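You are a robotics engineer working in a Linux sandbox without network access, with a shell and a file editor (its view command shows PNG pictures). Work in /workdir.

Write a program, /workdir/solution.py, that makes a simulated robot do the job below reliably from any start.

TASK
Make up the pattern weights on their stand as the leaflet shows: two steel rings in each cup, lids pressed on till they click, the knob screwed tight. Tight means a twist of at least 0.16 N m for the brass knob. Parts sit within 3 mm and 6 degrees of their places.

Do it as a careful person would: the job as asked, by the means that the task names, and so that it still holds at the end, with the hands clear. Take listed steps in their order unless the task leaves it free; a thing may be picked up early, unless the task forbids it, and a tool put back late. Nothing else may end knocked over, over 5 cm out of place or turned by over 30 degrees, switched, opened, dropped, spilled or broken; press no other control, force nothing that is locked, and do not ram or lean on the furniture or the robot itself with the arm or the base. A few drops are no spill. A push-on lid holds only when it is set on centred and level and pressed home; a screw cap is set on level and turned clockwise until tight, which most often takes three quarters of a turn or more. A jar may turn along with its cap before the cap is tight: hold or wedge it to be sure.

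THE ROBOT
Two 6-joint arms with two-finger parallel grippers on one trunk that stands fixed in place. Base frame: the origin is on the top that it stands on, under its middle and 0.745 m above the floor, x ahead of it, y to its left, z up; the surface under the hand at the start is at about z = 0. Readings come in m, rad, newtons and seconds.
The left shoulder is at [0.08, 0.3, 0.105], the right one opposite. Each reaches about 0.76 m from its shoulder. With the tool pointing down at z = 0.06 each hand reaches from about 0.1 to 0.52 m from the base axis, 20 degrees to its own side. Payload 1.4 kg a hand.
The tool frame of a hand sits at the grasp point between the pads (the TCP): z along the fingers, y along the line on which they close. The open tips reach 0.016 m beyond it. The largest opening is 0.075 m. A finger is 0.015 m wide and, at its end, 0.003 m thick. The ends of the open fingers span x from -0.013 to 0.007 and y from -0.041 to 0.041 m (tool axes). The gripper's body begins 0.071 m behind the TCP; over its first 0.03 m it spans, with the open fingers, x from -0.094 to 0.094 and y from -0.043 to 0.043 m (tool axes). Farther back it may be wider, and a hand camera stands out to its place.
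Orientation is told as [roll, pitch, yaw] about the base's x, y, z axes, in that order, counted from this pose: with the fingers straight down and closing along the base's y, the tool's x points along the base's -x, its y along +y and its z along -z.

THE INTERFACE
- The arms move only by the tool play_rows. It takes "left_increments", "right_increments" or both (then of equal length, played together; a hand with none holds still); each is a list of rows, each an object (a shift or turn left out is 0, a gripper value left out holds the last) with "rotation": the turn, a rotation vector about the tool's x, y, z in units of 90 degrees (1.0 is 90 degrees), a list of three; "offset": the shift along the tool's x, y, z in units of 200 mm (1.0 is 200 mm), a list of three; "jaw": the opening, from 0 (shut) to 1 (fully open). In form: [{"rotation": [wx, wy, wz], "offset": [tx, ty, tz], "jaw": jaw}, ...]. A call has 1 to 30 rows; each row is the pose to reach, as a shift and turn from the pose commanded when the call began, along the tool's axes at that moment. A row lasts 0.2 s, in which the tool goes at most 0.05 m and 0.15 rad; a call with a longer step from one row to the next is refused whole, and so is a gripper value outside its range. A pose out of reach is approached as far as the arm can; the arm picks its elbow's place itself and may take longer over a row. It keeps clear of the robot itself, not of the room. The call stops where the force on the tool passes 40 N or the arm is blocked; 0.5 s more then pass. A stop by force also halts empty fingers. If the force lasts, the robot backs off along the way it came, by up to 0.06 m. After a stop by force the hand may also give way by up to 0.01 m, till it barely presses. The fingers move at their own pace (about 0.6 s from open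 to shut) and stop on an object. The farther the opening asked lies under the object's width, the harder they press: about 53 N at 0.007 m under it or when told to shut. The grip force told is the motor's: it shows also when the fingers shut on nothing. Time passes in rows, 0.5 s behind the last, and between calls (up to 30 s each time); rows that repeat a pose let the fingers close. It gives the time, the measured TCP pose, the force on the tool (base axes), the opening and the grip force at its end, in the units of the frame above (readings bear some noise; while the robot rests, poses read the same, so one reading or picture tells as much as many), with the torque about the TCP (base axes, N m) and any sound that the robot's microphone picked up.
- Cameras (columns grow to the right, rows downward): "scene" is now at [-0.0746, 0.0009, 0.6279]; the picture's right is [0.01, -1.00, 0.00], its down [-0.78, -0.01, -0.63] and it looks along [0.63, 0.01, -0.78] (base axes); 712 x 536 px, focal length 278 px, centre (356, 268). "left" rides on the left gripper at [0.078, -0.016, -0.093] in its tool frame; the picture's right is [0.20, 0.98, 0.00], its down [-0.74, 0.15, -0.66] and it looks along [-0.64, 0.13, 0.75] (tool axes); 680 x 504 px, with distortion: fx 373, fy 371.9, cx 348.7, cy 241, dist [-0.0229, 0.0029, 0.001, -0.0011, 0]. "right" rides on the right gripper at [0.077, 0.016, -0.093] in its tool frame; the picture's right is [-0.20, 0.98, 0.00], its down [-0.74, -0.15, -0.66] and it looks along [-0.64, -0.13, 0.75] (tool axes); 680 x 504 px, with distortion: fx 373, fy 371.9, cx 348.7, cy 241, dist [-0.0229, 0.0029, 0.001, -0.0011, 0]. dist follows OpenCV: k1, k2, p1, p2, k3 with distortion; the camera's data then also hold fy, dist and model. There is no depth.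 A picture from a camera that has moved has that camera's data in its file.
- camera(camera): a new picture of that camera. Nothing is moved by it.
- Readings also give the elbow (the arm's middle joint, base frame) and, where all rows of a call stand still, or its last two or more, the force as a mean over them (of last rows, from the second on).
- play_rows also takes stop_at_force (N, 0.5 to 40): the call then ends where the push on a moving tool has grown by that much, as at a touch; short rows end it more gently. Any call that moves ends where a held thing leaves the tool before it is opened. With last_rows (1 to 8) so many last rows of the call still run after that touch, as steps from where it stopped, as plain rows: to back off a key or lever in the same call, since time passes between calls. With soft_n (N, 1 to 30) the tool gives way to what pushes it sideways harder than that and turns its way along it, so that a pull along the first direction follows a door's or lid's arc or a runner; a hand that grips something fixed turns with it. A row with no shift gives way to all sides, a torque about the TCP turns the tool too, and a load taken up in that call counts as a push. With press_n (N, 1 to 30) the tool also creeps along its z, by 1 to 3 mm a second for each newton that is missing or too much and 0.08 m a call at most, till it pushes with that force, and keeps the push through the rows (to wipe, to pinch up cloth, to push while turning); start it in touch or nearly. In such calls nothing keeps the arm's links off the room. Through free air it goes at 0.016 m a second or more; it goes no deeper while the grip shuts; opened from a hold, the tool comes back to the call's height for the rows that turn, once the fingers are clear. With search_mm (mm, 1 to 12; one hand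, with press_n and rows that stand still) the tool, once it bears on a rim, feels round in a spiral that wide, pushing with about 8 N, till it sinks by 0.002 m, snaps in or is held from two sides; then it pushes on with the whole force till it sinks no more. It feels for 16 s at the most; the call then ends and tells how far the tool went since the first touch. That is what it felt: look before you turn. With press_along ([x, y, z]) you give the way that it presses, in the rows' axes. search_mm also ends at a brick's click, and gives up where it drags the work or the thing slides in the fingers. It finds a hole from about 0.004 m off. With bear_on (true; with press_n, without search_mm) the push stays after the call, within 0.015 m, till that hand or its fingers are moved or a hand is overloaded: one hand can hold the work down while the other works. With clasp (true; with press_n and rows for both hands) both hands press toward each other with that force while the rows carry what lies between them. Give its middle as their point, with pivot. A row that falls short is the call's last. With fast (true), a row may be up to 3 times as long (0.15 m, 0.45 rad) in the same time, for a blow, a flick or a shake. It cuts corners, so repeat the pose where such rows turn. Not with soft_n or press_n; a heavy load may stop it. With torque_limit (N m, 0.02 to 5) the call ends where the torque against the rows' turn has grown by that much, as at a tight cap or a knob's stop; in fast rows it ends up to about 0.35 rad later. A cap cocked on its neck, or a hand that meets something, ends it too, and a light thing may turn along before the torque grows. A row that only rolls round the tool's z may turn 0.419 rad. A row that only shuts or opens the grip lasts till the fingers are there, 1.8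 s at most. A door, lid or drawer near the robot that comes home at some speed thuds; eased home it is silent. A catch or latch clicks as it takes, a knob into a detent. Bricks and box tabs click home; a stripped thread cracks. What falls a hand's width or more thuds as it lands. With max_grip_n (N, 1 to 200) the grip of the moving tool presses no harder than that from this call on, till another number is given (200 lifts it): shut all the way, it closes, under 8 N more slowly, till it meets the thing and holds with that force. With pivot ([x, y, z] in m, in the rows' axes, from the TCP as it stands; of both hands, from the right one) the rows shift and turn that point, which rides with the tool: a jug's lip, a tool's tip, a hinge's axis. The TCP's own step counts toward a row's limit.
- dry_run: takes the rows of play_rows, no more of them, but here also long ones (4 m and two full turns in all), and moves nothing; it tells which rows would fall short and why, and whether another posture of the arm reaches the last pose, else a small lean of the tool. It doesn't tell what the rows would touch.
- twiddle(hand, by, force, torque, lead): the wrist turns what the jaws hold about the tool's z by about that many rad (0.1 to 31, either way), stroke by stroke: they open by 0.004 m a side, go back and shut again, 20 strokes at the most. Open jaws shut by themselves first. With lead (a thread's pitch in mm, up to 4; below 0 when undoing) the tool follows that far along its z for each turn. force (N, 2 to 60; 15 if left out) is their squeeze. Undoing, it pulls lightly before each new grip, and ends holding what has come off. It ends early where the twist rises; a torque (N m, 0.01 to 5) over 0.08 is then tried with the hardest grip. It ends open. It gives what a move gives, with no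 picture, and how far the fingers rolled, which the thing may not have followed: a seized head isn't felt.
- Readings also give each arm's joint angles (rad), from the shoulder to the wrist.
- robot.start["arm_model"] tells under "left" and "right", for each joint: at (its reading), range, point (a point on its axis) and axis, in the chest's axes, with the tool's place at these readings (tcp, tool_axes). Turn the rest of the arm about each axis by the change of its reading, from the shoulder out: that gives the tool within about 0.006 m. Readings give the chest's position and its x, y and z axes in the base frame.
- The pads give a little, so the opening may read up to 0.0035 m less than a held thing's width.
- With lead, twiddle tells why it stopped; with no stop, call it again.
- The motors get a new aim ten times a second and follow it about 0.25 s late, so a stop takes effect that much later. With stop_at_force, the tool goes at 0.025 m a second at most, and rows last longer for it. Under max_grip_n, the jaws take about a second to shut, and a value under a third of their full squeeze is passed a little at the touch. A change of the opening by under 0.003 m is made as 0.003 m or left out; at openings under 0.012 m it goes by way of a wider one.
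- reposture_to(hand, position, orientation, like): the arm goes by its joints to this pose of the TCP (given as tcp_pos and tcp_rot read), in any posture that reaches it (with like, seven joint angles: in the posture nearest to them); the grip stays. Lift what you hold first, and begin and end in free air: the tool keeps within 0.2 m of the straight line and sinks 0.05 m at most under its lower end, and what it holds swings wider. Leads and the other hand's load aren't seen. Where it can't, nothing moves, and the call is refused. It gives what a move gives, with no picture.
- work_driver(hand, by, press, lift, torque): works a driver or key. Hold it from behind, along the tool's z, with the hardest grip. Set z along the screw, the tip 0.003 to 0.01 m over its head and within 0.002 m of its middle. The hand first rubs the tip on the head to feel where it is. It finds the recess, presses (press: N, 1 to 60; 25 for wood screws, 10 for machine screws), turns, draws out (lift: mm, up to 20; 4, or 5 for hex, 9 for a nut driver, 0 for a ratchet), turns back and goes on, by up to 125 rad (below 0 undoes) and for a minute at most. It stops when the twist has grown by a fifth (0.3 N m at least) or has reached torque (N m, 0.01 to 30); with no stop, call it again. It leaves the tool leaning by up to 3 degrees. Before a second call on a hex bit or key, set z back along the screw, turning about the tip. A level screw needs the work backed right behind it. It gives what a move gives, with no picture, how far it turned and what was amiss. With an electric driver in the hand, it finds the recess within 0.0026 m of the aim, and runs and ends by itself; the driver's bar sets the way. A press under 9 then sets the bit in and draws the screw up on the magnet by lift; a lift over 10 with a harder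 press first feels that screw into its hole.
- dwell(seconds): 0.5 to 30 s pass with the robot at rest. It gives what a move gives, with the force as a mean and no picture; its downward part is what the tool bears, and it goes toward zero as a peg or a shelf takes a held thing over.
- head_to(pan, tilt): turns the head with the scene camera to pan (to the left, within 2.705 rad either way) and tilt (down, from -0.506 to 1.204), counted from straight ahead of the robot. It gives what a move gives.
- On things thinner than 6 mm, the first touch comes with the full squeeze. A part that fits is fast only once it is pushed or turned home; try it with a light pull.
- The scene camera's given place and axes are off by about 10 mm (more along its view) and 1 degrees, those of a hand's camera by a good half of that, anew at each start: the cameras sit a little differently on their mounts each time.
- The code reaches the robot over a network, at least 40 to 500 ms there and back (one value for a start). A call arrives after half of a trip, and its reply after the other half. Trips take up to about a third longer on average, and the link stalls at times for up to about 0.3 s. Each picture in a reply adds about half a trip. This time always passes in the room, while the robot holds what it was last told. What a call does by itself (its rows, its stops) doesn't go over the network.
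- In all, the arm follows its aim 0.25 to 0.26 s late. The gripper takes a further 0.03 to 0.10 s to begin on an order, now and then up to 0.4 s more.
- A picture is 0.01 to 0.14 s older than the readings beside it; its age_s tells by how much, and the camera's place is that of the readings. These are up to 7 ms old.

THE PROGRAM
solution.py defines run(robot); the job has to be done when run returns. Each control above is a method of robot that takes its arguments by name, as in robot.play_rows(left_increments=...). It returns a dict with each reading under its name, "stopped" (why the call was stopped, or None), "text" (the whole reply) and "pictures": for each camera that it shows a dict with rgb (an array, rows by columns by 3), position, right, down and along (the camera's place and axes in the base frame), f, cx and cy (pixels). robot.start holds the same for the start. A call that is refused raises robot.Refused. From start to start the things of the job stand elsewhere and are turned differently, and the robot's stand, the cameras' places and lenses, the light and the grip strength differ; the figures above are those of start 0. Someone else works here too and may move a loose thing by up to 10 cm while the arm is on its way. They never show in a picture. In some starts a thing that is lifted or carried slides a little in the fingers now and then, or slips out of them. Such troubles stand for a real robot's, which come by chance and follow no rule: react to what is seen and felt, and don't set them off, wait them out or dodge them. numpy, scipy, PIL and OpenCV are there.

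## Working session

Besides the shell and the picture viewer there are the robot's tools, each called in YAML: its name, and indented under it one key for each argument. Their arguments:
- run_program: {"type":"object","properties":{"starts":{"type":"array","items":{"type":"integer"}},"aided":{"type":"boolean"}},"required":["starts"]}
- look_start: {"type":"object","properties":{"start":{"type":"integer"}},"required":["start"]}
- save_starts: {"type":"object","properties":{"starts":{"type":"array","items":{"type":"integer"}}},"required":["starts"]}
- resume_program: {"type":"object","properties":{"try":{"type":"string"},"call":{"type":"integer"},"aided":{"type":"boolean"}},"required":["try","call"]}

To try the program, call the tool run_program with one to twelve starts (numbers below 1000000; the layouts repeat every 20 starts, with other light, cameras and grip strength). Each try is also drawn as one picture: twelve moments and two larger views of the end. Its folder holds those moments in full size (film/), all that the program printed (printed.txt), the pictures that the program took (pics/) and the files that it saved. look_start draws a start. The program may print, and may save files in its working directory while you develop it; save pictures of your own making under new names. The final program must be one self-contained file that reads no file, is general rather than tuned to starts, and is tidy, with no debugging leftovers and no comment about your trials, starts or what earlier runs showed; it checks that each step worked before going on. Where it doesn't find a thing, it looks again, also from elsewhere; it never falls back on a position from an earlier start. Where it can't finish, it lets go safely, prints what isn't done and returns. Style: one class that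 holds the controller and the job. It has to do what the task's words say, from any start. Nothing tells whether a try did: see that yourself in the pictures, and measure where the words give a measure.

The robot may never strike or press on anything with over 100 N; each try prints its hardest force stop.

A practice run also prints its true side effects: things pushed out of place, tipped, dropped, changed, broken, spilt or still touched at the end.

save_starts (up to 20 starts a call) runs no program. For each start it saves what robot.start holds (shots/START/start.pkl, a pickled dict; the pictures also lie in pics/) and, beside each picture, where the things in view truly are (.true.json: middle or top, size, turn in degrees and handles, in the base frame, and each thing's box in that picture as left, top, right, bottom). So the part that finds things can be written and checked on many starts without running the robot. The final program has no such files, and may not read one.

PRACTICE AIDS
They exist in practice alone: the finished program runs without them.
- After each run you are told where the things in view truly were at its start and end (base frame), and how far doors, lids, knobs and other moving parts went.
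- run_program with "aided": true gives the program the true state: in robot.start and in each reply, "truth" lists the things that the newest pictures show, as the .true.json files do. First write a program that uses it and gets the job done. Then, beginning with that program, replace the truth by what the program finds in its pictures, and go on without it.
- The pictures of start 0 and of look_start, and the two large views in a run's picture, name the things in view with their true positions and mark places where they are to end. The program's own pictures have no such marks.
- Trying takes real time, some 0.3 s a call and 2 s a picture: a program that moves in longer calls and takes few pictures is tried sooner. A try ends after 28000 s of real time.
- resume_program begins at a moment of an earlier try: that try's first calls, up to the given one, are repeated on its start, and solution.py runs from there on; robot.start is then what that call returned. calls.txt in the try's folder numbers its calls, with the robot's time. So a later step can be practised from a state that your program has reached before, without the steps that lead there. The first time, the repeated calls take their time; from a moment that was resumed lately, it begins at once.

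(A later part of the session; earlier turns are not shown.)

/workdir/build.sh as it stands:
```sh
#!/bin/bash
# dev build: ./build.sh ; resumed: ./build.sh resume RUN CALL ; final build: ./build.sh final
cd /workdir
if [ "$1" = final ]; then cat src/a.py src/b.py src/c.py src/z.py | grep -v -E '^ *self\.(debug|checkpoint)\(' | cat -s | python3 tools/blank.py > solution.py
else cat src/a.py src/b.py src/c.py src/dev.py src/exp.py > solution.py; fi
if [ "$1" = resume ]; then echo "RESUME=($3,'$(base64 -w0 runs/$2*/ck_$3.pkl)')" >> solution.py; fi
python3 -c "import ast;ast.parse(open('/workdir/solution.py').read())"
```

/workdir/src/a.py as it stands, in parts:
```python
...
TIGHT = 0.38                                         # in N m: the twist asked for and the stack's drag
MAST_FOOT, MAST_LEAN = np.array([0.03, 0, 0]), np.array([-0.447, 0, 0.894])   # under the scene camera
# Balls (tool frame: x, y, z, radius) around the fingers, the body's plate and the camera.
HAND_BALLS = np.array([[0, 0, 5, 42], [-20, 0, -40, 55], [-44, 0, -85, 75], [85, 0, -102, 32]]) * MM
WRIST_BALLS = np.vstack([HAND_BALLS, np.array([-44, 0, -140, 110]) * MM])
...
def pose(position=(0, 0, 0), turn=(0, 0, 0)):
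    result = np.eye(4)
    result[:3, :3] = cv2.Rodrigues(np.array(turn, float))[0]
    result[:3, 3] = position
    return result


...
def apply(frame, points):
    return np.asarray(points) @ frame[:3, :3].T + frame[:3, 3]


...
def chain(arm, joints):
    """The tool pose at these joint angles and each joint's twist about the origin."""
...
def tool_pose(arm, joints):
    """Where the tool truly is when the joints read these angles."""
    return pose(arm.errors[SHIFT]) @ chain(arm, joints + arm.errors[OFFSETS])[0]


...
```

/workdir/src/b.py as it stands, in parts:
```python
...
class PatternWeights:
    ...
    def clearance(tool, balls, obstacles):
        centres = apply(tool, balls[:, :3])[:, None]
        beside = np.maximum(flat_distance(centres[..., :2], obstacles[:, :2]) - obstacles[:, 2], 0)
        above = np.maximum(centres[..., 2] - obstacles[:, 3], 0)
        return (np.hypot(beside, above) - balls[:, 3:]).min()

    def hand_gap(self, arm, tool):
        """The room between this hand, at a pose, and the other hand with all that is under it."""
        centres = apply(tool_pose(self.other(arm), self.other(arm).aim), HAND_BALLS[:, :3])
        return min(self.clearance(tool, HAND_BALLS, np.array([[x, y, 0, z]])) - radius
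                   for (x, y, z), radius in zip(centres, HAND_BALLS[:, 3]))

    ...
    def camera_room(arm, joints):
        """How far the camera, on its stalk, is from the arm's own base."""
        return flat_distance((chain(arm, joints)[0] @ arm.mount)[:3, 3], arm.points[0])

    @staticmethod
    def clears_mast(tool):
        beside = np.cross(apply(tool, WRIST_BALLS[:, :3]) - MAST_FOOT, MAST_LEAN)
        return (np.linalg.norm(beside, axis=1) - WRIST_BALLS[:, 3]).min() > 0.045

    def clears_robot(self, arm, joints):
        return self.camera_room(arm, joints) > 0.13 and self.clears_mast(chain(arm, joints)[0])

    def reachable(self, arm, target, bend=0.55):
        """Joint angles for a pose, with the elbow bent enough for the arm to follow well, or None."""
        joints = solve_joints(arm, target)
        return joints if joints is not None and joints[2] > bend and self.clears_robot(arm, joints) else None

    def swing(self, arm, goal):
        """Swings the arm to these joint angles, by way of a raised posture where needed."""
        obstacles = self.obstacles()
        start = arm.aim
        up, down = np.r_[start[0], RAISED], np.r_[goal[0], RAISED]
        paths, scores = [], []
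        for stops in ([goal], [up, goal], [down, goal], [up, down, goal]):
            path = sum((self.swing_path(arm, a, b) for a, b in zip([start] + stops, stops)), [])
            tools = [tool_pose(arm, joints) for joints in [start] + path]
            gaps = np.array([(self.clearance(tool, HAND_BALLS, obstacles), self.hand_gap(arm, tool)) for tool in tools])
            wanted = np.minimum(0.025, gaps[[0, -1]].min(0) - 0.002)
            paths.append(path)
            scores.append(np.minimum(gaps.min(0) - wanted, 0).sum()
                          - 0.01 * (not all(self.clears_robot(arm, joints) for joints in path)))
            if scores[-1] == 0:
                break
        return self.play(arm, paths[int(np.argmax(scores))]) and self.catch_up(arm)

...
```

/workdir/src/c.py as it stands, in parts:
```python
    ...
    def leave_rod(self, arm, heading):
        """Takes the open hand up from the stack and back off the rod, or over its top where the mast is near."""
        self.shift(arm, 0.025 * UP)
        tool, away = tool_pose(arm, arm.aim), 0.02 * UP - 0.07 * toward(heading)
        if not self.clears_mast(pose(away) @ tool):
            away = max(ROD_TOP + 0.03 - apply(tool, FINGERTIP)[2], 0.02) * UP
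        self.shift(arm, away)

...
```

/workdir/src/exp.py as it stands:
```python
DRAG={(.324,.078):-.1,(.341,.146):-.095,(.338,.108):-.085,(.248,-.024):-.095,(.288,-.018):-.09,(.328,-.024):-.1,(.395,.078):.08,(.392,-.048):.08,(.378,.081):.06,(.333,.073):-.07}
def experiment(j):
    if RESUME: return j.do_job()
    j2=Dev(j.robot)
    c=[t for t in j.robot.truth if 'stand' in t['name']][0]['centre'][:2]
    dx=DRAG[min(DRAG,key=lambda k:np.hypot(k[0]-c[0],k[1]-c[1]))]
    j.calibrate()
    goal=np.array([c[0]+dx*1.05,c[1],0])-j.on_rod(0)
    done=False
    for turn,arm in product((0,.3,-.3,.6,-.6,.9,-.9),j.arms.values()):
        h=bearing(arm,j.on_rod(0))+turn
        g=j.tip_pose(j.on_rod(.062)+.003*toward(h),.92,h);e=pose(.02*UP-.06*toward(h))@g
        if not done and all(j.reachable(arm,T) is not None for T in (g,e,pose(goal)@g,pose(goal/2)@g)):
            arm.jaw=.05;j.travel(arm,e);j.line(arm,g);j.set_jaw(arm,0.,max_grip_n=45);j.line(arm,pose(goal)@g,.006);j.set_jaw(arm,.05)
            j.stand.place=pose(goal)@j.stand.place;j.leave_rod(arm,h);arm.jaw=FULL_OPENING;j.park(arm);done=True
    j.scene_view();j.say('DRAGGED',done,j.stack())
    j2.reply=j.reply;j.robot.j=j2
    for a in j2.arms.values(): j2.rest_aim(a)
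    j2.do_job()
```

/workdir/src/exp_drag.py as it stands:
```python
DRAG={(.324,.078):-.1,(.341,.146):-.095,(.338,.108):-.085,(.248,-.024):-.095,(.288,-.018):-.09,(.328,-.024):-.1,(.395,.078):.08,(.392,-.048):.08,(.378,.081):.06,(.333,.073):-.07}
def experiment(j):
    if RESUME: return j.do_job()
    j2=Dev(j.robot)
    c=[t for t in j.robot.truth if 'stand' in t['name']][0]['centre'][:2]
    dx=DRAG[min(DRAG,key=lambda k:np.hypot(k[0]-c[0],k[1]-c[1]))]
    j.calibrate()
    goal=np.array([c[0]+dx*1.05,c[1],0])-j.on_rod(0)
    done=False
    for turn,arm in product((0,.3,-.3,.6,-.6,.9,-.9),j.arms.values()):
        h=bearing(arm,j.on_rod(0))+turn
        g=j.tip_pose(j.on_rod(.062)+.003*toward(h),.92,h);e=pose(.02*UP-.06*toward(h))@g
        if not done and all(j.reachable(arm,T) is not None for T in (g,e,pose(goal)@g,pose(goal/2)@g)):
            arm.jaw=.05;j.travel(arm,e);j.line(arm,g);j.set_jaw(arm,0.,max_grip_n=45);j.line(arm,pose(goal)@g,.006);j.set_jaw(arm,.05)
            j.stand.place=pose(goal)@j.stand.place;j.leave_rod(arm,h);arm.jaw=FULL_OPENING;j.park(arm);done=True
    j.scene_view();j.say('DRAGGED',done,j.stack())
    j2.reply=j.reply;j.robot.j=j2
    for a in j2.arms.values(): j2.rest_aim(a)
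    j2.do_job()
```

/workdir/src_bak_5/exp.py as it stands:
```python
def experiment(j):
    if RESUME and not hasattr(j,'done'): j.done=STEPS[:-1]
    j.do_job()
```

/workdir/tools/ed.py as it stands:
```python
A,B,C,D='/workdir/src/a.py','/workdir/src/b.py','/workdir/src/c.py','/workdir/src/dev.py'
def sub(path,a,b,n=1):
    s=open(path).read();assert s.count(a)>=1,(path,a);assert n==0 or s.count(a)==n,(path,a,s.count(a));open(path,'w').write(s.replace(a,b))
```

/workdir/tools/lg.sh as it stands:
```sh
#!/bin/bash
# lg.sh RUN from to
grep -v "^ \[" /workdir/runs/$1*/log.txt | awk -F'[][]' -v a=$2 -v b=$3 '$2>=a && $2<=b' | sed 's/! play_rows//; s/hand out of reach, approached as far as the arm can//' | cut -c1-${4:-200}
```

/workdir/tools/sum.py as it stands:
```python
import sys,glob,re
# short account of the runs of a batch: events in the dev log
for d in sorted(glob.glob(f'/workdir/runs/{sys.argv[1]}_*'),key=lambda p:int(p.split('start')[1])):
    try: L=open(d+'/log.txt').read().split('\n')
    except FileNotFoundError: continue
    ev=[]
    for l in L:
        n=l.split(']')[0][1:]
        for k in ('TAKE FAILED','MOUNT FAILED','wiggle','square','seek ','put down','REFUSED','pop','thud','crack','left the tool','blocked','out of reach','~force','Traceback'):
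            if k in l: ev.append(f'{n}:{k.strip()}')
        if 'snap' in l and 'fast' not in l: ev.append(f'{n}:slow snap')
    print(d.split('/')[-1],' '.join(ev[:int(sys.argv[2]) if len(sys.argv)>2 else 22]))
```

```bash
cd /workdir && python3 - <<'E'
import sys; sys.path.insert(0,'tools')
from ed import *
sub(B,"""    def clears_mast(tool):
        beside = np.cross(apply(tool, WRIST_BALLS[:, :3]) - MAST_FOOT, MAST_LEAN)
        return (np.linalg.norm(beside, axis=1) - WRIST_BALLS[:, 3]).min() > 0.045

    def clears_robot(self, arm, joints):
        return self.camera_room(arm, joints) > 0.13 and self.clears_mast(chain(arm, joints)[0])
""",'''    def mast_room(tool):
        beside = np.cross(apply(tool, WRIST_BALLS[:, :3]) - MAST_FOOT, MAST_LEAN)
        return (np.linalg.norm(beside, axis=1) - WRIST_BALLS[:, 3]).min() - MAST_RADIUS

    def own_room(self, arm, joints):
        """The room that a hand has to spare toward the robot itself."""
        return min(self.camera_room(arm, joints) - 0.13, self.mast_room(chain(arm, joints)[0]))
''')
sub(B,"and self.clears_robot(arm, joints) else None","and self.own_room(arm, joints) > 0 else None")
sub(B,"""            tools = [tool_pose(arm, joints) for joints in [start] + path]
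            gaps = np.array([(self.clearance(tool, HAND_BALLS, obstacles), self.hand_gap(arm, tool)) for tool in tools])
            wanted = np.minimum(0.025, gaps[[0, -1]].min(0) - 0.002)
            paths.append(path)
            scores.append(np.minimum(gaps.min(0) - wanted, 0).sum()
                          - 0.01 * (not all(self.clears_robot(arm, joints) for joints in path)))
""","""            tools = [tool_pose(arm, joints) for joints in [start] + path]
            gaps = np.array([(self.clearance(tool, HAND_BALLS, obstacles), self.hand_gap(arm, tool),
                              self.own_room(arm, joints)) for tool, joints in zip(tools, [start] + path)])
            wanted = np.minimum([0.025, 0.025, 0], gaps[[0, -1]].min(0) - 0.002)
            paths.append(path)
            scores.append(np.minimum(gaps.min(0) - wanted, 0) @ [1, 1, 0.5])
""")
sub(C,"if not self.clears_mast(pose(away) @ tool):","if self.mast_room(pose(away) @ tool) < 0:")
sub(A,"""MAST_FOOT, MAST_LEAN = np.array([0.03, 0, 0]), np.array([-0.447, 0, 0.894])   # under the scene camera
""","""# The mast that bears the scene camera: a point on its axis, its direction, and its radius with a margin.
MAST_FOOT, MAST_LEAN, MAST_RADIUS = np.array([0.03, 0, 0]), np.array([-0.447, 0, 0.894]), 0.045
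""")
E
sed -i 's/^DRAG=.*/DRAG={(.324,.078):-.14,(.341,.146):-.15,(.338,.108):-.15,(.248,-.024):-.125,(.288,-.018):-.12,(.328,-.024):-.14,(.395,.078):.11,(.392,-.048):.12,(.378,.081):.09,(.387,.086):.13,(.333,.073):-.13}/' src/exp_drag.py; cp src/exp_drag.py src/exp.py; ./build.sh; cat > tools/ends.py <<'E'
E
tools/lg.sh 056_start3 0 400 200 | grep -n -i "dragged\|map weight stand\|calibrated" | head; tools/lg.sh 056_start12 0 400 200 | grep -n -i "dragged\|map weight stand\|calibrated" | head
```

```text
39:[45]   map weight stand [287.6 -19.3] [-0.4 -1.3] -0.1
40:[45] checkpoint calibrated 120.0
42:[57] DRAGGED True []
81:[98]   map weight stand [305.5  -6.7] [ 1.5 -0.7] -0.6
82:[98] checkpoint calibrated 267.1
39:[50]   map weight stand [337.4 108.8] [-0.6  0.8] -0.0
40:[50] checkpoint calibrated 110.5
41:[62] DRAGGED True []
80:[105]   map weight stand [322.5 151.8] [-1.5  0.8] -0.2
81:[105] checkpoint calibrated 235.4
```

run_program:
  starts: [22,33,32,26,23,34,20,36,25,30]
  aided: true

```text
start 22: the program ran to its end; ended at 2295 s after 815 calls; force stops 0; side effects: none; picture: runs/057_start22/film.png
truly, at the start (base frame, m): weight stand middle [0.324, 0.078, 0.083], turned -85.0 degrees; weight cup middle [0.236, 0.266, 0.018], turned -91.0 degrees; steel ring middle [0.295, -0.104, 0.009], turned -103.0 degrees; steel ring middle [0.388, -0.125, 0.009], turned -103.0 degrees; steel ring middle [0.279, -0.174, 0.009], turned -103.0 degrees; steel ring middle [0.372, -0.195, 0.009], turned -103.0 degrees; weight cup middle [0.238, 0.358, 0.018], turned -91.0 degrees; steel ring middle [0.263, -0.244, 0.009], turned -103.0 degrees; steel ring middle [0.356, -0.265, 0.009], turned -103.0 degrees; ring pincushion middle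 [0.34, -0.333, 0.018], turned -103.0 degrees; weight lid middle [0.338, 0.356, 0.012], turned -91.0 degrees; weight lid middle [0.336, 0.264, 0.012], turned -91.0 degrees; weight lid middle [0.34, 0.448, 0.012], turned -91.0 degrees; brass knob middle [0.248, -0.312, 0.015], turned -103.0 degrees; ring tray middle [0.32, -0.217, 0.007], turned -103.0 degrees; cup tray middle [0.288, 0.357, 0.007], turned -91.0 degrees
truly, at the end (base frame, m): weight stand middle [0.201, 0.088, 0.083], turned -71.0 degrees; weight cup middle [0.201, 0.087, 0.037], turned 170.0 degrees; weight cup middle [0.201, 0.088, 0.072], turned 169.0 degrees; weight cup middle [0.201, 0.088, 0.106], turned 169.0 degrees; ring pincushion middle [0.201, 0.087, 0.14], turned -31.0 degrees; weight lid middle [0.201, 0.087, 0.052], turned -130.0 degrees; weight lid middle [0.201, 0.088, 0.086], turned -130.0 degrees; weight lid middle [0.201, 0.088, 0.121], turned -131.0 degrees; brass knob middle [0.201, 0.088, 0.165], turned 8.0 degrees; cup tray middle [0.288, 0.357, 0.007], turned -91.0 degrees; ring tray middle [0.321, -0.217, 0.007], turned -103.0 degrees

start 33: the program ran to its end; ended at 2045 s after 768 calls; force stops 0; side effects: none; picture: runs/057_start33/film.png
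truly, at the start (base frame, m): weight stand middle [0.341, 0.146, 0.083], turned -94.0 degrees; weight cup middle [0.302, 0.33, 0.018], turned -93.0 degrees; steel ring middle [0.32, -0.053, 0.009], turned -101.0 degrees; steel ring middle [0.414, -0.071, 0.009], turned -101.0 degrees; steel ring middle [0.307, -0.124, 0.009], turned -101.0 degrees; steel ring middle [0.4, -0.142, 0.009], turned -101.0 degrees; weight cup middle [0.307, 0.422, 0.018], turned -93.0 degrees; steel ring middle [0.293, -0.195, 0.009], turned -101.0 degrees; steel ring middle [0.387, -0.212, 0.009], turned -101.0 degrees; ring pincushion middle [0.374, -0.28, 0.018], turned -101.0 degrees; weight lid middle [0.407, 0.417, 0.012], turned -93.0 degrees; weight lid middle [0.402, 0.325, 0.012], turned -93.0 degrees; weight lid middle [0.411, 0.509, 0.012], turned -93.0 degrees; brass knob middle [0.281, -0.262, 0.015], turned -101.0 degrees; cup tray middle [0.357, 0.419, 0.007], turned -93.0 degrees; ring tray middle [0.35, -0.166, 0.007], turned -101.0 degrees
truly, at the end (base frame, m): weight stand middle [0.232, 0.135, 0.083], turned -98.0 degrees; weight cup middle [0.232, 0.135, 0.037], turned -159.0 degrees; weight cup middle [0.232, 0.135, 0.072], turned -159.0 degrees; weight cup middle [0.232, 0.135, 0.106], turned -99.0 degrees; ring pincushion middle [0.232, 0.135, 0.14], turned -36.0 degrees; weight lid middle [0.232, 0.135, 0.052], turned -159.0 degrees; weight lid middle [0.232, 0.135, 0.086], turned -99.0 degrees; weight lid middle [0.232, 0.135, 0.121], turned -159.0 degrees; brass knob middle [0.232, 0.135, 0.165], turned -10.0 degrees; cup tray middle [0.357, 0.419, 0.007], turned -93.0 degrees; ring tray middle [0.35, -0.166, 0.007], turned -101.0 degrees

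start 32: the program ran to its end; ended at 139 s after 71 calls; force stops 0; side effects: none; picture: runs/057_start32/film.png
truly, at the start (base frame, m): weight stand middle [0.338, 0.108, 0.083], turned -90.0 degrees; weight cup middle [0.322, 0.354, 0.018], turned -98.0 degrees; steel ring middle [0.281, -0.051, 0.009], turned -90.0 degrees; steel ring middle [0.376, -0.052, 0.009], turned -90.0 degrees; steel ring middle [0.281, -0.123, 0.009], turned -90.0 degrees; steel ring middle [0.376, -0.124, 0.009], turned -90.0 degrees; weight cup middle [0.335, 0.445, 0.018], turned -98.0 degrees; steel ring middle [0.28, -0.195, 0.009], turned -90.0 degrees; steel ring middle [0.375, -0.196, 0.009], turned -90.0 degrees; ring pincushion middle [0.375, -0.265, 0.018], turned -90.0 degrees; weight lid middle [0.434, 0.431, 0.012], turned -98.0 degrees; weight lid middle [0.421, 0.34, 0.012], turned -98.0 degrees; weight lid middle [0.447, 0.522, 0.012], turned -98.0 degrees; brass knob middle [0.28, -0.264, 0.015], turned -90.0 degrees; cup tray middle [0.384, 0.438, 0.007], turned -98.0 degrees; ring tray middle [0.331, -0.157, 0.007], turned -90.0 degrees
truly, at the end (base frame, m): weight stand middle [0.197, 0.119, 0.083], turned -64.0 degrees; weight cup middle [0.322, 0.354, 0.018], turned -98.0 degrees; steel ring middle [0.281, -0.051, 0.009], turned -90.0 degrees; steel ring middle [0.376, -0.052, 0.009], turned -90.0 degrees; steel ring middle [0.281, -0.123, 0.009], turned -90.0 degrees; steel ring middle [0.376, -0.124, 0.009], turned -90.0 degrees; steel ring middle [0.28, -0.195, 0.009], turned -90.0 degrees; steel ring middle [0.375, -0.196, 0.009], turned -90.0 degrees; ring pincushion middle [0.375, -0.265, 0.018], turned -90.0 degrees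; weight lid middle [0.434, 0.431, 0.012], turned -98.0 degrees; weight lid middle [0.421, 0.34, 0.012], turned -98.0 degrees; weight lid middle [0.447, 0.522, 0.012], turned -98.0 degrees; brass knob middle [0.28, -0.264, 0.015], turned -90.0 degrees; ring tray middle [0.331, -0.157, 0.007], turned -90.0 degrees
Not done: white cup, ring, ring, white lid, wooden cup, ring, ring, wooden lid, purple cup, ring, ring, purple lid, pincushion, knob (the stand could not be measured).

start 26: the program ran to its end; ended at 2436 s after 875 calls; force stops 1, the hardest at 40 N; side effects: none; picture: runs/057_start26/film.png
truly, at the start (base frame, m): weight stand middle [0.248, -0.024, 0.083], turned -94.0 degrees; weight cup middle [0.198, 0.165, 0.018], turned -94.0 degrees; steel ring middle [0.234, -0.193, 0.009], turned -99.0 degrees; steel ring middle [0.328, -0.209, 0.009], turned -99.0 degrees; weight cup middle [0.212, 0.349, 0.018], turned -94.0 degrees; steel ring middle [0.223, -0.264, 0.009], turned -99.0 degrees; steel ring middle [0.317, -0.28, 0.009], turned -99.0 degrees; weight cup middle [0.205, 0.257, 0.018], turned -94.0 degrees; steel ring middle [0.211, -0.335, 0.009], turned -99.0 degrees; steel ring middle [0.305, -0.351, 0.009], turned -99.0 degrees; ring pincushion middle [0.294, -0.419, 0.018], turned -99.0 degrees; weight lid middle [0.305, 0.249, 0.012], turned -94.0 degrees; weight lid middle [0.298, 0.158, 0.012], turned -94.0 degrees; weight lid middle [0.312, 0.341, 0.012], turned -94.0 degrees; ring tray middle [0.267, -0.305, 0.007], turned -99.0 degrees; cup tray middle [0.255, 0.253, 0.007], turned -94.0 degrees
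truly, at the end (base frame, m): weight stand middle [0.149, -0.033, 0.083], turned -101.0 degrees; weight cup middle [0.149, -0.033, 0.037], turned -161.0 degrees; weight cup middle [0.149, -0.033, 0.072], turned -101.0 degrees; weight cup middle [0.15, -0.034, 0.106], turned 139.0 degrees; ring pincushion middle [0.149, -0.033, 0.14], turned -2.0 degrees; weight lid middle [0.149, -0.033, 0.052], turned -161.0 degrees; weight lid middle [0.149, -0.033, 0.086], turned -161.0 degrees; weight lid middle [0.15, -0.034, 0.121], turned -161.0 degrees; brass knob middle [0.149, -0.033, 0.165], turned 63.0 degrees; ring tray middle [0.267, -0.305, 0.007], turned -99.0 degrees; cup tray middle [0.255, 0.253, 0.007], turned -94.0 degrees

start 23: the program ran to its end; ended at 1891 s after 695 calls; force stops 0; side effects: none; picture: runs/057_start23/film.png
truly, at the start (base frame, m): weight stand middle [0.288, -0.018, 0.083], turned -95.0 degrees; weight cup middle [0.26, 0.169, 0.018], turned -91.0 degrees; steel ring middle [0.263, -0.229, 0.009], turned -86.0 degrees; steel ring middle [0.357, -0.222, 0.009], turned -86.0 degrees; weight cup middle [0.264, 0.353, 0.018], turned -91.0 degrees; steel ring middle [0.268, -0.301, 0.009], turned -86.0 degrees; steel ring middle [0.363, -0.293, 0.009], turned -86.0 degrees; weight cup middle [0.262, 0.261, 0.018], turned -91.0 degrees; steel ring middle [0.274, -0.372, 0.009], turned -86.0 degrees; steel ring middle [0.368, -0.365, 0.009], turned -86.0 degrees; ring pincushion middle [0.374, -0.434, 0.018], turned -86.0 degrees; weight lid middle [0.362, 0.258, 0.012], turned -91.0 degrees; weight lid middle [0.36, 0.166, 0.012], turned -91.0 degrees; weight lid middle [0.364, 0.35, 0.012], turned -91.0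 degrees; ring tray middle [0.32, -0.33, 0.007], turned -86.0 degrees; cup tray middle [0.312, 0.26, 0.007], turned -91.0 degrees
truly, at the end (base frame, m): weight stand middle [0.195, -0.007, 0.083], turned -82.0 degrees; weight cup middle [0.195, -0.007, 0.037], turned -141.0 degrees; weight cup middle [0.195, -0.007, 0.072], turned 158.0 degrees; weight cup middle [0.194, -0.007, 0.106], turned -82.0 degrees; ring pincushion middle [0.194, -0.008, 0.14], turned 3.0 degrees; weight lid middle [0.195, -0.007, 0.052], turned -141.0 degrees; weight lid middle [0.195, -0.007, 0.086], turned -142.0 degrees; weight lid middle [0.194, -0.007, 0.121], turned -142.0 degrees; brass knob middle [0.195, -0.007, 0.165], turned 27.0 degrees; ring tray middle [0.321, -0.329, 0.007], turned -86.0 degrees; cup tray middle [0.312, 0.26, 0.007], turned -91.0 degrees

start 34: the program ran to its end; ended at 1814 s after 645 calls; force stops 0; side effects: none; picture: runs/057_start34/film.png
truly, at the start (base frame, m): weight stand middle [0.328, -0.024, 0.083], turned -74.0 degrees; weight cup middle [0.258, 0.169, 0.018], turned -93.0 degrees; steel ring middle [0.274, -0.22, 0.009], turned -94.0 degrees; steel ring middle [0.369, -0.226, 0.009], turned -94.0 degrees; weight cup middle [0.266, 0.353, 0.018], turned -93.0 degrees; steel ring middle [0.27, -0.292, 0.009], turned -94.0 degrees; steel ring middle [0.365, -0.298, 0.009], turned -94.0 degrees; weight cup middle [0.262, 0.261, 0.018], turned -93.0 degrees; steel ring middle [0.265, -0.364, 0.009], turned -94.0 degrees; steel ring middle [0.36, -0.37, 0.009], turned -94.0 degrees; ring pincushion middle [0.356, -0.438, 0.018], turned -94.0 degrees; weight lid middle [0.362, 0.256, 0.012], turned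 -93.0 degrees; weight lid middle [0.358, 0.164, 0.012], turned -93.0 degrees; weight lid middle [0.366, 0.348, 0.012], turned -93.0 degrees; ring tray middle [0.318, -0.328, 0.007], turned -94.0 degrees; cup tray middle [0.312, 0.258, 0.007], turned -93.0 degrees
truly, at the end (base frame, m): weight stand middle [0.214, -0.01, 0.083], turned -69.0 degrees; weight cup middle [0.214, -0.01, 0.037], turned -128.0 degrees; weight cup middle [0.214, -0.009, 0.072], turned 171.0 degrees; weight cup middle [0.214, -0.01, 0.106], turned -68.0 degrees; ring pincushion middle [0.214, -0.009, 0.14], turned -8.0 degrees; weight lid middle [0.214, -0.01, 0.052], turned -129.0 degrees; weight lid middle [0.214, -0.009, 0.086], turned -129.0 degrees; weight lid middle [0.214, -0.01, 0.121], turned -129.0 degrees; brass knob middle [0.214, -0.01, 0.165], turned 24.0 degrees; ring tray middle [0.318, -0.328, 0.007], turned -94.0 degrees; cup tray middle [0.312, 0.258, 0.007], turned -93.0 degrees

start 20: the program ran to its end; ended at 1731 s after 672 calls; force stops 0; side effects: none; picture: runs/057_start20/film.png
truly, at the start (base frame, m): weight stand middle [0.395, 0.078, 0.083], turned -102.0 degrees; weight cup middle [0.3, 0.301, 0.018], turned -101.0 degrees; steel ring middle [0.324, -0.131, 0.009], turned -91.0 degrees; steel ring middle [0.419, -0.133, 0.009], turned -91.0 degrees; weight cup middle [0.333, 0.482, 0.018], turned -101.0 degrees; steel ring middle [0.323, -0.203, 0.009], turned -91.0 degrees; steel ring middle [0.418, -0.205, 0.009], turned -91.0 degrees; weight cup middle [0.316, 0.391, 0.018], turned -101.0 degrees; steel ring middle [0.322, -0.275, 0.009], turned -91.0 degrees; steel ring middle [0.417, -0.277, 0.009], turned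 -91.0 degrees; ring pincushion middle [0.415, -0.346, 0.018], turned -91.0 degrees; weight lid middle [0.415, 0.373, 0.012], turned -101.0 degrees; weight lid middle [0.398, 0.282, 0.012], turned -101.0 degrees; weight lid middle [0.431, 0.463, 0.012], turned -101.0 degrees; brass knob middle [0.32, -0.344, 0.015], turned -91.0 degrees; ring tray middle [0.372, -0.237, 0.007], turned -91.0 degrees
truly, at the end (base frame, m): weight stand middle [0.452, 0.055, 0.083], turned -67.0 degrees; weight cup middle [0.453, 0.055, 0.037], turned 172.0 degrees; weight cup middle [0.452, 0.055, 0.072], turned 172.0 degrees; weight cup middle [0.453, 0.054, 0.106], turned 171.0 degrees; ring pincushion middle [0.452, 0.054, 0.14], turned -39.0 degrees; weight lid middle [0.453, 0.055, 0.052], turned 172.0 degrees; weight lid middle [0.452, 0.055, 0.086], turned -128.0 degrees; weight lid middle [0.453, 0.054, 0.121], turned 171.0 degrees; brass knob middle [0.452, 0.055, 0.165], turned -30.0 degrees; cup tray middle [0.365, 0.382, 0.007], turned -101.0 degrees; ring tray middle [0.372, -0.237, 0.007], turned -91.0 degrees

start 36: the program ran to its end; ended at 1796 s after 669 calls; force stops 0; side effects: none; picture: runs/057_start36/film.png
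truly, at the start (base frame, m): weight stand middle [0.392, -0.048, 0.083], turned -92.0 degrees; weight cup middle [0.277, 0.17, 0.018], turned -107.0 degrees; steel ring middle [0.321, -0.227, 0.009], turned -97.0 degrees; steel ring middle [0.416, -0.239, 0.009], turned -97.0 degrees; weight cup middle [0.331, 0.345, 0.018], turned -107.0 degrees; steel ring middle [0.313, -0.299, 0.009], turned -97.0 degrees; steel ring middle [0.407, -0.31, 0.009], turned -97.0 degrees; weight cup middle [0.304, 0.257, 0.018], turned -107.0 degrees; steel ring middle [0.304, -0.37, 0.009], turned -97.0 degrees; steel ring middle [0.398, -0.382, 0.009], turned -97.0 degrees; ring pincushion middle [0.39, -0.45, 0.018], turned -97.0 degrees; weight lid middle [0.4, 0.228, 0.012], turned -107.0 degrees; weight lid middle [0.373, 0.14, 0.012], turned -107.0 degrees; weight lid middle [0.427, 0.316, 0.012], turned -107.0 degrees; brass knob middle [0.295, -0.439, 0.015], turned -97.0 degrees; cup tray middle [0.352, 0.243, 0.007], turned -107.0 degrees
truly, at the end (base frame, m): weight stand middle [0.462, -0.047, 0.083], turned -85.0 degrees; weight cup middle [0.462, -0.046, 0.037], turned -144.0 degrees; weight cup middle [0.462, -0.047, 0.072], turned -145.0 degrees; weight cup middle [0.462, -0.046, 0.106], turned 156.0 degrees; ring pincushion middle [0.462, -0.047, 0.14], turned -54.0 degrees; weight lid middle [0.462, -0.046, 0.052], turned 156.0 degrees; weight lid middle [0.462, -0.047, 0.086], turned -145.0 degrees; weight lid middle [0.462, -0.046, 0.121], turned -144.0 degrees; brass knob middle [0.462, -0.047, 0.165], turned -66.0 degrees; ring tray middle [0.358, -0.338, 0.007], turned -97.0 degrees; cup tray middle [0.352, 0.243, 0.007], turned -107.0 degrees

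start 25: the program ran to its end; ended at 1776 s after 691 calls; force stops 0; side effects: none; picture: runs/057_start25/film.png
truly, at the start (base frame, m): weight stand middle [0.387, 0.086, 0.083], turned -78.0 degrees; weight cup middle [0.294, 0.295, 0.018], turned -82.0 degrees; steel ring middle [0.282, -0.138, 0.009], turned -80.0 degrees; steel ring middle [0.375, -0.121, 0.009], turned -80.0 degrees; steel ring middle [0.295, -0.209, 0.009], turned -80.0 degrees; steel ring middle [0.388, -0.191, 0.009], turned -80.0 degrees; weight cup middle [0.282, 0.386, 0.018], turned -82.0 degrees; steel ring middle [0.308, -0.279, 0.009], turned -80.0 degrees; steel ring middle [0.401, -0.262, 0.009], turned -80.0 degrees; ring pincushion middle [0.414, -0.33, 0.018], turned -80.0 degrees; weight lid middle [0.381, 0.4, 0.012], turned -82.0 degrees; weight lid middle [0.393, 0.308, 0.012], turned -82.0 degrees; weight lid middle [0.368, 0.491, 0.012], turned -82.0 degrees; brass knob middle [0.32, -0.347, 0.015], turned -80.0 degrees; ring tray middle [0.35, -0.232, 0.007], turned -80.0 degrees; cup tray middle [0.331, 0.393, 0.007], turned -82.0 degrees
truly, at the end (base frame, m): weight stand middle [0.45, 0.077, 0.083], turned -49.0 degrees; weight cup middle [0.45, 0.077, 0.037], turned -52.0 degrees; weight cup middle [0.451, 0.077, 0.072], turned -169.0 degrees; weight cup middle [0.45, 0.077, 0.106], turned -169.0 degrees; ring pincushion middle [0.45, 0.077, 0.14], turned -30.0 degrees; weight lid middle [0.45, 0.077, 0.052], turned -112.0 degrees; weight lid middle [0.451, 0.077, 0.086], turned -109.0 degrees; weight lid middle [0.45, 0.077, 0.121], turned -109.0 degrees; brass knob middle [0.45, 0.077, 0.165], turned -25.0 degrees; cup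 tray middle [0.331, 0.393, 0.007], turned -82.0 degrees; ring tray middle [0.35, -0.232, 0.007], turned -80.0 degrees

start 30: the program ran to its end; ended at 1367 s after 517 calls; force stops 0; side effects: none; picture: runs/057_start30/film.png
truly, at the start (base frame, m): weight stand middle [0.333, 0.073, 0.083], turned -92.0 degrees; weight cup middle [0.29, 0.289, 0.018], turned -73.0 degrees; steel ring middle [0.296, -0.096, 0.009], turned -101.0 degrees; steel ring middle [0.389, -0.114, 0.009], turned -101.0 degrees; steel ring middle [0.283, -0.167, 0.009], turned -101.0 degrees; steel ring middle [0.376, -0.184, 0.009], turned -101.0 degrees; weight cup middle [0.264, 0.377, 0.018], turned -73.0 degrees; steel ring middle [0.269, -0.237, 0.009], turned -101.0 degrees; steel ring middle [0.363, -0.255, 0.009], turned -101.0 degrees; ring pincushion middle [0.35, -0.323, 0.018], turned -101.0 degrees; weight lid middle [0.36, 0.405, 0.012], turned -73.0 degrees; weight lid middle [0.386, 0.317, 0.012], turned -73.0 degrees; weight lid middle [0.333, 0.494, 0.012], turned -73.0 degrees; brass knob middle [0.257, -0.305, 0.015], turned -101.0 degrees; ring tray middle [0.326, -0.208, 0.007], turned -101.0 degrees; cup tray middle [0.312, 0.391, 0.007], turned -73.0 degrees
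truly, at the end (base frame, m): weight stand middle [0.215, 0.081, 0.083], turned -87.0 degrees; weight cup middle [0.215, 0.081, 0.037], turned -86.0 degrees; steel ring middle [0.39, -0.113, 0.009], turned -101.0 degrees; weight cup middle [0.215, 0.081, 0.072], turned 153.0 degrees; steel ring middle [0.377, -0.184, 0.009], turned -101.0 degrees; weight cup middle [0.264, 0.377, 0.018], turned -73.0 degrees; steel ring middle [0.27, -0.237, 0.009], turned -101.0 degrees; steel ring middle [0.363, -0.255, 0.009], turned -101.0 degrees; ring pincushion middle [0.35, -0.323, 0.018], turned -101.0 degrees; weight lid middle [0.215, 0.081, 0.052], turned -146.0 degrees; weight lid middle [0.386, 0.317, 0.012], turned -73.0 degrees; weight lid middle [0.333, 0.494, 0.012], turned -73.0 degrees; brass knob middle [0.257, -0.305, 0.015], turned -101.0 degrees; cup tray middle [0.312, 0.391, 0.007], turned -73.0 degrees; ring tray middle [0.326, -0.208, 0.007], turned -101.0 degrees
Not done: ring, ring, wooden lid, purple cup, ring, ring, purple lid, pincushion, knob (the ring could not be found or gripped).
```

```bash
cd /workdir; python3 tools/sum.py 057 2>&1 | cut -c1-700; tools/lg.sh 057_start32 56 75 200 | grep -v "^\[..\]   map"; tools/lg.sh 057_start30 345 520 170 | grep -v "settle\|placed\|grip lag" | head -120
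```

```text
057_start20 52:~force 120:wiggle 136:TAKE FAILED 140:seek 372:wiggle
057_start22 58:blocked 60:out of reach 133:square 236:TAKE FAILED 239:seek 280:square 298:square 317:square 512:out of reach 523:out of reach 526:out of reach 527:out of reach 530:out of reach 530:MOUNT FAILED 532:out of reach 629:wiggle 640:square 657:square
057_start23 52:~force 188:MOUNT FAILED 353:MOUNT FAILED
057_start25 55:~force 56:~force 57:~force 311:TAKE FAILED 314:seek 386:wiggle 500:wiggle
057_start26 56:blocked 59:out of reach 94:out of reach 135:wiggle 149:square 151:out of reach 152:out of reach 162:square 163:out of reach 164:out of reach 286:square 288:out of reach 289:out of reach 305:square 306:out of reach 307:out of reach 324:square 325:out of reach 326:out of reach 419:wiggle 541:wiggle 672:square
057_start30 121:out of reach 295:TAKE FAILED 298:seek 323:TAKE FAILED 327:seek 352:TAKE FAILED 356:seek 378:TAKE FAILED 381:seek 400:TAKE FAILED 404:seek 431:TAKE FAILED 434:seek 454:TAKE FAILED 457:seek 482:TAKE FAILED 485:seek 509:TAKE FAILED 512:seek 517:Traceback
057_start32 48:~force 52:out of reach 54:out of reach 56:out of reach 58:out of reach 59:out of reach 60:out of reach 61:out of reach 62:out of reach 63:out of reach 65:out of reach 66:out of reach 68:out of reach 69:out of reach 70:Traceback 71:out of reach
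057_start33 53:~force 336:wiggle 460:MOUNT FAILED 469:MOUNT FAILED 486:MOUNT FAILED 496:put down 526:wiggle 527:MOUNT FAILED 540:wiggle
057_start34 630:left the tool
057_start36 48:~force 49:~force 216:wiggle 255:wiggle 528:TAKE FAILED 532:seek
[56]    {} None ["left : row 1 (row 1: the arm would meet the robot's body; short by 0.014 m and 0.052 rad)"]
[56]   ~play left 29 from [189.4 -37.9 183.4 113.9 174.9  22.6] to [-90. -27. 168. 113. 157.   0.] off [284.7 -11.   15.6   0.9  18.2  23.1]
[58]    {} None ["left : row 1 (row 1: the arm would meet the robot's body; short by 0.011 m and 0.035 rad)"]
[58]   ~play left 28 from [190.4 -36.4 182.4 114.5 174.9  22.5] to [-25.   45.5 121.5 147.2 157.1  -4.2] off [219.8 -83.6  62.1 -33.4  18.3  27.4]
[59]    {} None ["left : row 1 (row 1: the arm would meet the robot's body; short by 0.012 m and 0.052 rad)"]
[59]   ~play left 29 from [190.7 -37.1 183.4 113.5 175.3  23.6] to [-26.9  18.1 168.3 100.6 170.1  43.7] off [221.6 -56.2  15.3  13.2   5.2 -20.5]
[60]    {} None ["left : row 1 (row 1: the arm would meet the robot's body; short by 0.012 m and 0.017 rad)"]
[60]   ~play left 27 from [190.4 -37.  183.3 113.6 174.7  21.7] to [-23.2  16.5 170.1 101.7 141.7 -52.5] off [217.9 -54.6  13.5  12.1  33.7  75.7]
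[61]    {} None ["left : row 1 (row 1: the arm would meet the robot's body; short by 0.013 m and 0.035 rad)"]
[61]   ~play left 28 from [190.5 -37.4 183.9 112.9 175.   22.7] to [-26.2  -1.8 201.   65.  154.5  -4.7] off [221.  -36.3 -17.4  48.8  20.7  27.7]
[62]    {} None ["left : row 1 (row 1: the arm would meet the robot's body; short by 0.01 m and 0.017 rad)"]
[62]   ~play left 16 from [191.1 -36.1 182.2 113.9 174.5  22. ] to [ 92.2  17.9 144.6 116.8 155.5  -4.4] off [102.6 -56.   39.   -2.9  19.8  27.5]
[63]    {} None ["left : row 1 (row 1: the arm would meet the robot's body; short by 0.014 m and 0.052 rad)"]
[63]   ~play left 29 from [189.5 -37.9 183.3 113.8 174.9  22.6] to [-90. -27. 168. 113. 157.   0.] off [284.8 -11.1  15.6   0.8  18.3  23. ]
[65]    {} None ["left : row 1 (row 1: the arm would meet the robot's body; short by 0.011 m and 0.035 rad)"]
[65]   ~play left 15 from [191.1 -35.9 182.1 114.  174.8  22.8] to [100.1  17.8 144.6 117.3 163.3  17.1] off [ 94.7 -55.8  38.8  -3.4  12.    5.9]
[66]    {} None ["left : row 1 (row 1: the arm would meet the robot's body; short by 0.014 m and 0.052 rad)"]
[66]   ~play left 29 from [189.5 -37.8 183.1 113.9 174.9  22.6] to [-90. -27. 168. 113. 157.   0.] off [284.8 -11.   15.4   0.9  18.3  23. ]
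[68]    {} None ["left : row 1 (row 1: the arm would meet the robot's body; short by 0.011 m and 0.052 rad)"]
[68]   ~play left 14 from [191.2 -35.6 181.7 114.1 175.1  23.7] to [107.8  20.7 140.9 120.3 170.8  38.7] off [ 87.  -58.7  42.4  -6.3   4.5 -15.7]
[69]    {} None ["left : row 1 (row 1: the arm would meet the robot's body; short by 0.014 m and 0.052 rad)"]
[69]   ~play left 29 from [189.5 -37.8 183.1 113.9 174.9  22.6] to [-90. -27. 168. 113. 157.   0.] off [284.8 -11.   15.4   0.9  18.3  23.1]
[70]    Traceback (most recent call last):
[71]    {} None ["left : row 1 (row 1: the arm would meet the robot's body; short by 0.014 m and 0.052 rad)"]
[71]   ~play left 29 from [189.6 -37.8 183.1 113.9 175.   22.7] to [-90. -27. 168. 113. 157.   0.] off [284.8 -10.9  15.3   0.9  18.3  23.1]
[71] end 138.6 113.32583594322205
[352]    TAKE FAILED 0.0587
[356]    seek ring [ 386.8 -115.7    2. ] 24 [392. -96.  16.] [498. -98.  16.] [494. -24.  16.]
[359]  parts ring:0.95 ring:0.87
[361]  parts ring:0.97 ring:0.95 ring:0.88
[362]    fetch ring right [ 266.7 -240.     3.1] 0.7 62
[365]   hover ring q 0.84 [0.1 0.7 1.3] blend [0.4 1.1 0.5]
[370]   hover ring q 0.81 [-1.7 -0.2  0.6] blend [-1.   0.7  0.1]
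[378]    TAKE FAILED 0.0587
[381]    seek ring [ 266.5 -238.7    4. ] 24 [ 276. -216.   16.] [ 128. -320.   16.] [ 156. -378.   16.]
[383]  parts ring:0.90 pincushion:0.90 ring:0.90 ring:0.96 ring:0.89 knob:0.82
[385]  parts ring:0.92 ring:0.96 ring:0.92 ring:0.97 knob:0.97 pincushion:0.93
[386]    fetch ring right [ 267.4 -239.3    4.1] 0.7 -39
[389]   hover ring q 0.83 [-2.6  0.7  1. ] blend [-1.6 -0.2 -0.3]
[392]   hover ring q 0.77 [-1.5  1.6  1.4] blend [ 0.2 -0.1  0.4]
[399]    {'stop_at_force': 10} stopped in row 3 (right hand): the force on the tool changed by as much as was asked; the commanded pose now lies on the row's line, as far
[400]    TAKE FAILED 0.0587
[404]    seek ring [ 265.2 -239.     4.6] 23 [ 276. -216.   16.] [ 132. -324.   16.] [ 156. -376.   16.]
[407]  parts ring:0.92 pincushion:0.89 ring:0.91 ring:0.95 ring:0.88 knob:0.77
[410]  parts ring:0.96 ring:0.89 ring:0.97 ring:0.98 knob:0.97 pincushion:0.94
[412]    fetch ring right [ 374.1 -186.     0.9] 0.7 47
[416]   hover ring q 0.87 [-1.  -0.8  1.1] blend [-0.2 -0.1 -0. ]
[421]   hover ring q 0.70 [-0.5  1.1  0.8] blend [-0.3  1.1  0.6]
[431]    TAKE FAILED 0.0587
[434]    seek ring [ 372.9 -186.3    2.1] 24 [ 380. -164.   16.] [498. -98.  16.] [492. -34.  16.]
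[436]  parts ring:0.96 ring:0.87 ring:0.95
[438]  parts ring:0.96 ring:0.97 ring:0.94 ring:0.89 pincushion:0.92
[439]    fetch ring right [ 374.6 -186.8    1.5] 0.7 -8
[442]   hover ring q 0.89 [-2.2 -0.1  0.6] blend [-1.2 -0.3 -0.4]
[445]   hover ring q 0.54 [-1.3  0.8  1.4] blend [0.4 0.3 0.6]
[454]    TAKE FAILED 0.0587
[457]    seek ring [ 373.2 -187.1    1.2] 23 [ 380. -164.   16.] [498. -98.  16.] [492. -36.  16.]
[460]  parts ring:0.95 ring:0.80 ring:0.92
[462]  parts ring:0.97 ring:0.97 ring:0.96 ring:0.90 pincushion:0.92
[464]    fetch ring right [ 388.2 -115.6    0.9] 0.7 57
[468]   hover ring q 0.90 [-0.8 -0.5  1.3] blend [-0.1  0.2  0.1]
[473]   hover ring q 0.61 [-3.1 -0.1  1.4] blend [-1.6  1.5  0.4]
[482]    TAKE FAILED 0.0587
[485]    seek ring [ 386.6 -115.3    2.1] 24 [392. -96.  16.] [498. -98.  16.] [492. -36.  16.]
[487]  parts ring:0.95 ring:0.88
[489]  parts ring:0.97 ring:0.95 ring:0.90
[490]    fetch ring right [ 388.6 -115.4    1.8] 0.7 2
[494]   hover ring q 0.87 [-1.9 -0.6  0.5] blend [-0.9 -0.6 -0.3]
[499]   hover ring q 0.71 [-2.   1.1  1. ] blend [0.  0.8 0.2]
[509]    TAKE FAILED 0.0587
[512]    seek ring [ 387.3 -115.6    1.8] 23 [392. -96.  16.] [498. -98.  16.] [492. -36.  16.]
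[514]  parts ring:0.97 ring:0.88
[516]  parts ring:0.95 ring:0.96 ring:0.85
[517]    Traceback (most recent call last):
[517] end 1366.6 797.2381770610809
```

```bash
cd /workdir; ls; ls src my tools; wc -l src/*.py; cat build.sh
```

```text
build.sh
my
pics
runs
shots
solution.py
src
src_bak_1
src_bak_2
src_bak_3
src_bak_4
src_bak_5
start0
tools
my:
a.jpg
a.png
a.txt
b.jpg
b.txt
cl.py
err.pkl
final_v1.py
finger.pkl
hole.py
knobcrop.py
knobcrop2.py
knobcrop3.py
knobprof.py
lying.py
mont0.png
mont1.png
neg.py
old_solution.py
p1.py
p2.py
p3.py
p4.py
p5.py
p6.py
p7.py
p8.py
q.py
s624.jpg
s630.jpg
s633.jpg
s639.jpg
s644.jpg
s650.jpg
t.png
t2.png
two.py
x.png

src:
a.py
b.py
c.py
dev.py
exp.py
exp_drag.py
exp_job.py
z.py

tools:
__pycache__
base.py
blank.py
body.py
cal1.py
cal2.py
cal3.py
col.py
crop.py
ed.py
ends.py
err.py
err2.py
err3.py
feas.py
feas2.py
fing.py
geo.py
kin.py
lg.sh
mont.py
off.py
ov.py
shp.py
shp2.py
sum.py
t1.py
t2.py
tile.py
unused.py
vis.py
   567 src/a.py
   472 src/b.py
   712 src/c.py
   106 src/dev.py
    19 src/exp.py
    19 src/exp_drag.py
     3 src/exp_job.py
     4 src/z.py
  1902 total
#!/bin/bash
# dev build: ./build.sh ; resumed: ./build.sh resume RUN CALL ; final build: ./build.sh final
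cd /workdir
if [ "$1" = final ]; then cat src/a.py src/b.py src/c.py src/z.py | grep -v -E '^ *self\.(debug|checkpoint)\(' | cat -s | python3 tools/blank.py > solution.py
else cat src/a.py src/b.py src/c.py src/dev.py src/exp.py > solution.py; fi
if [ "$1" = resume ]; then echo "RESUME=($3,'$(base64 -w0 runs/$2*/ck_$3.pkl)')" >> solution.py; fi
python3 -c "import ast;ast.parse(open('/workdir/solution.py').read())"
```

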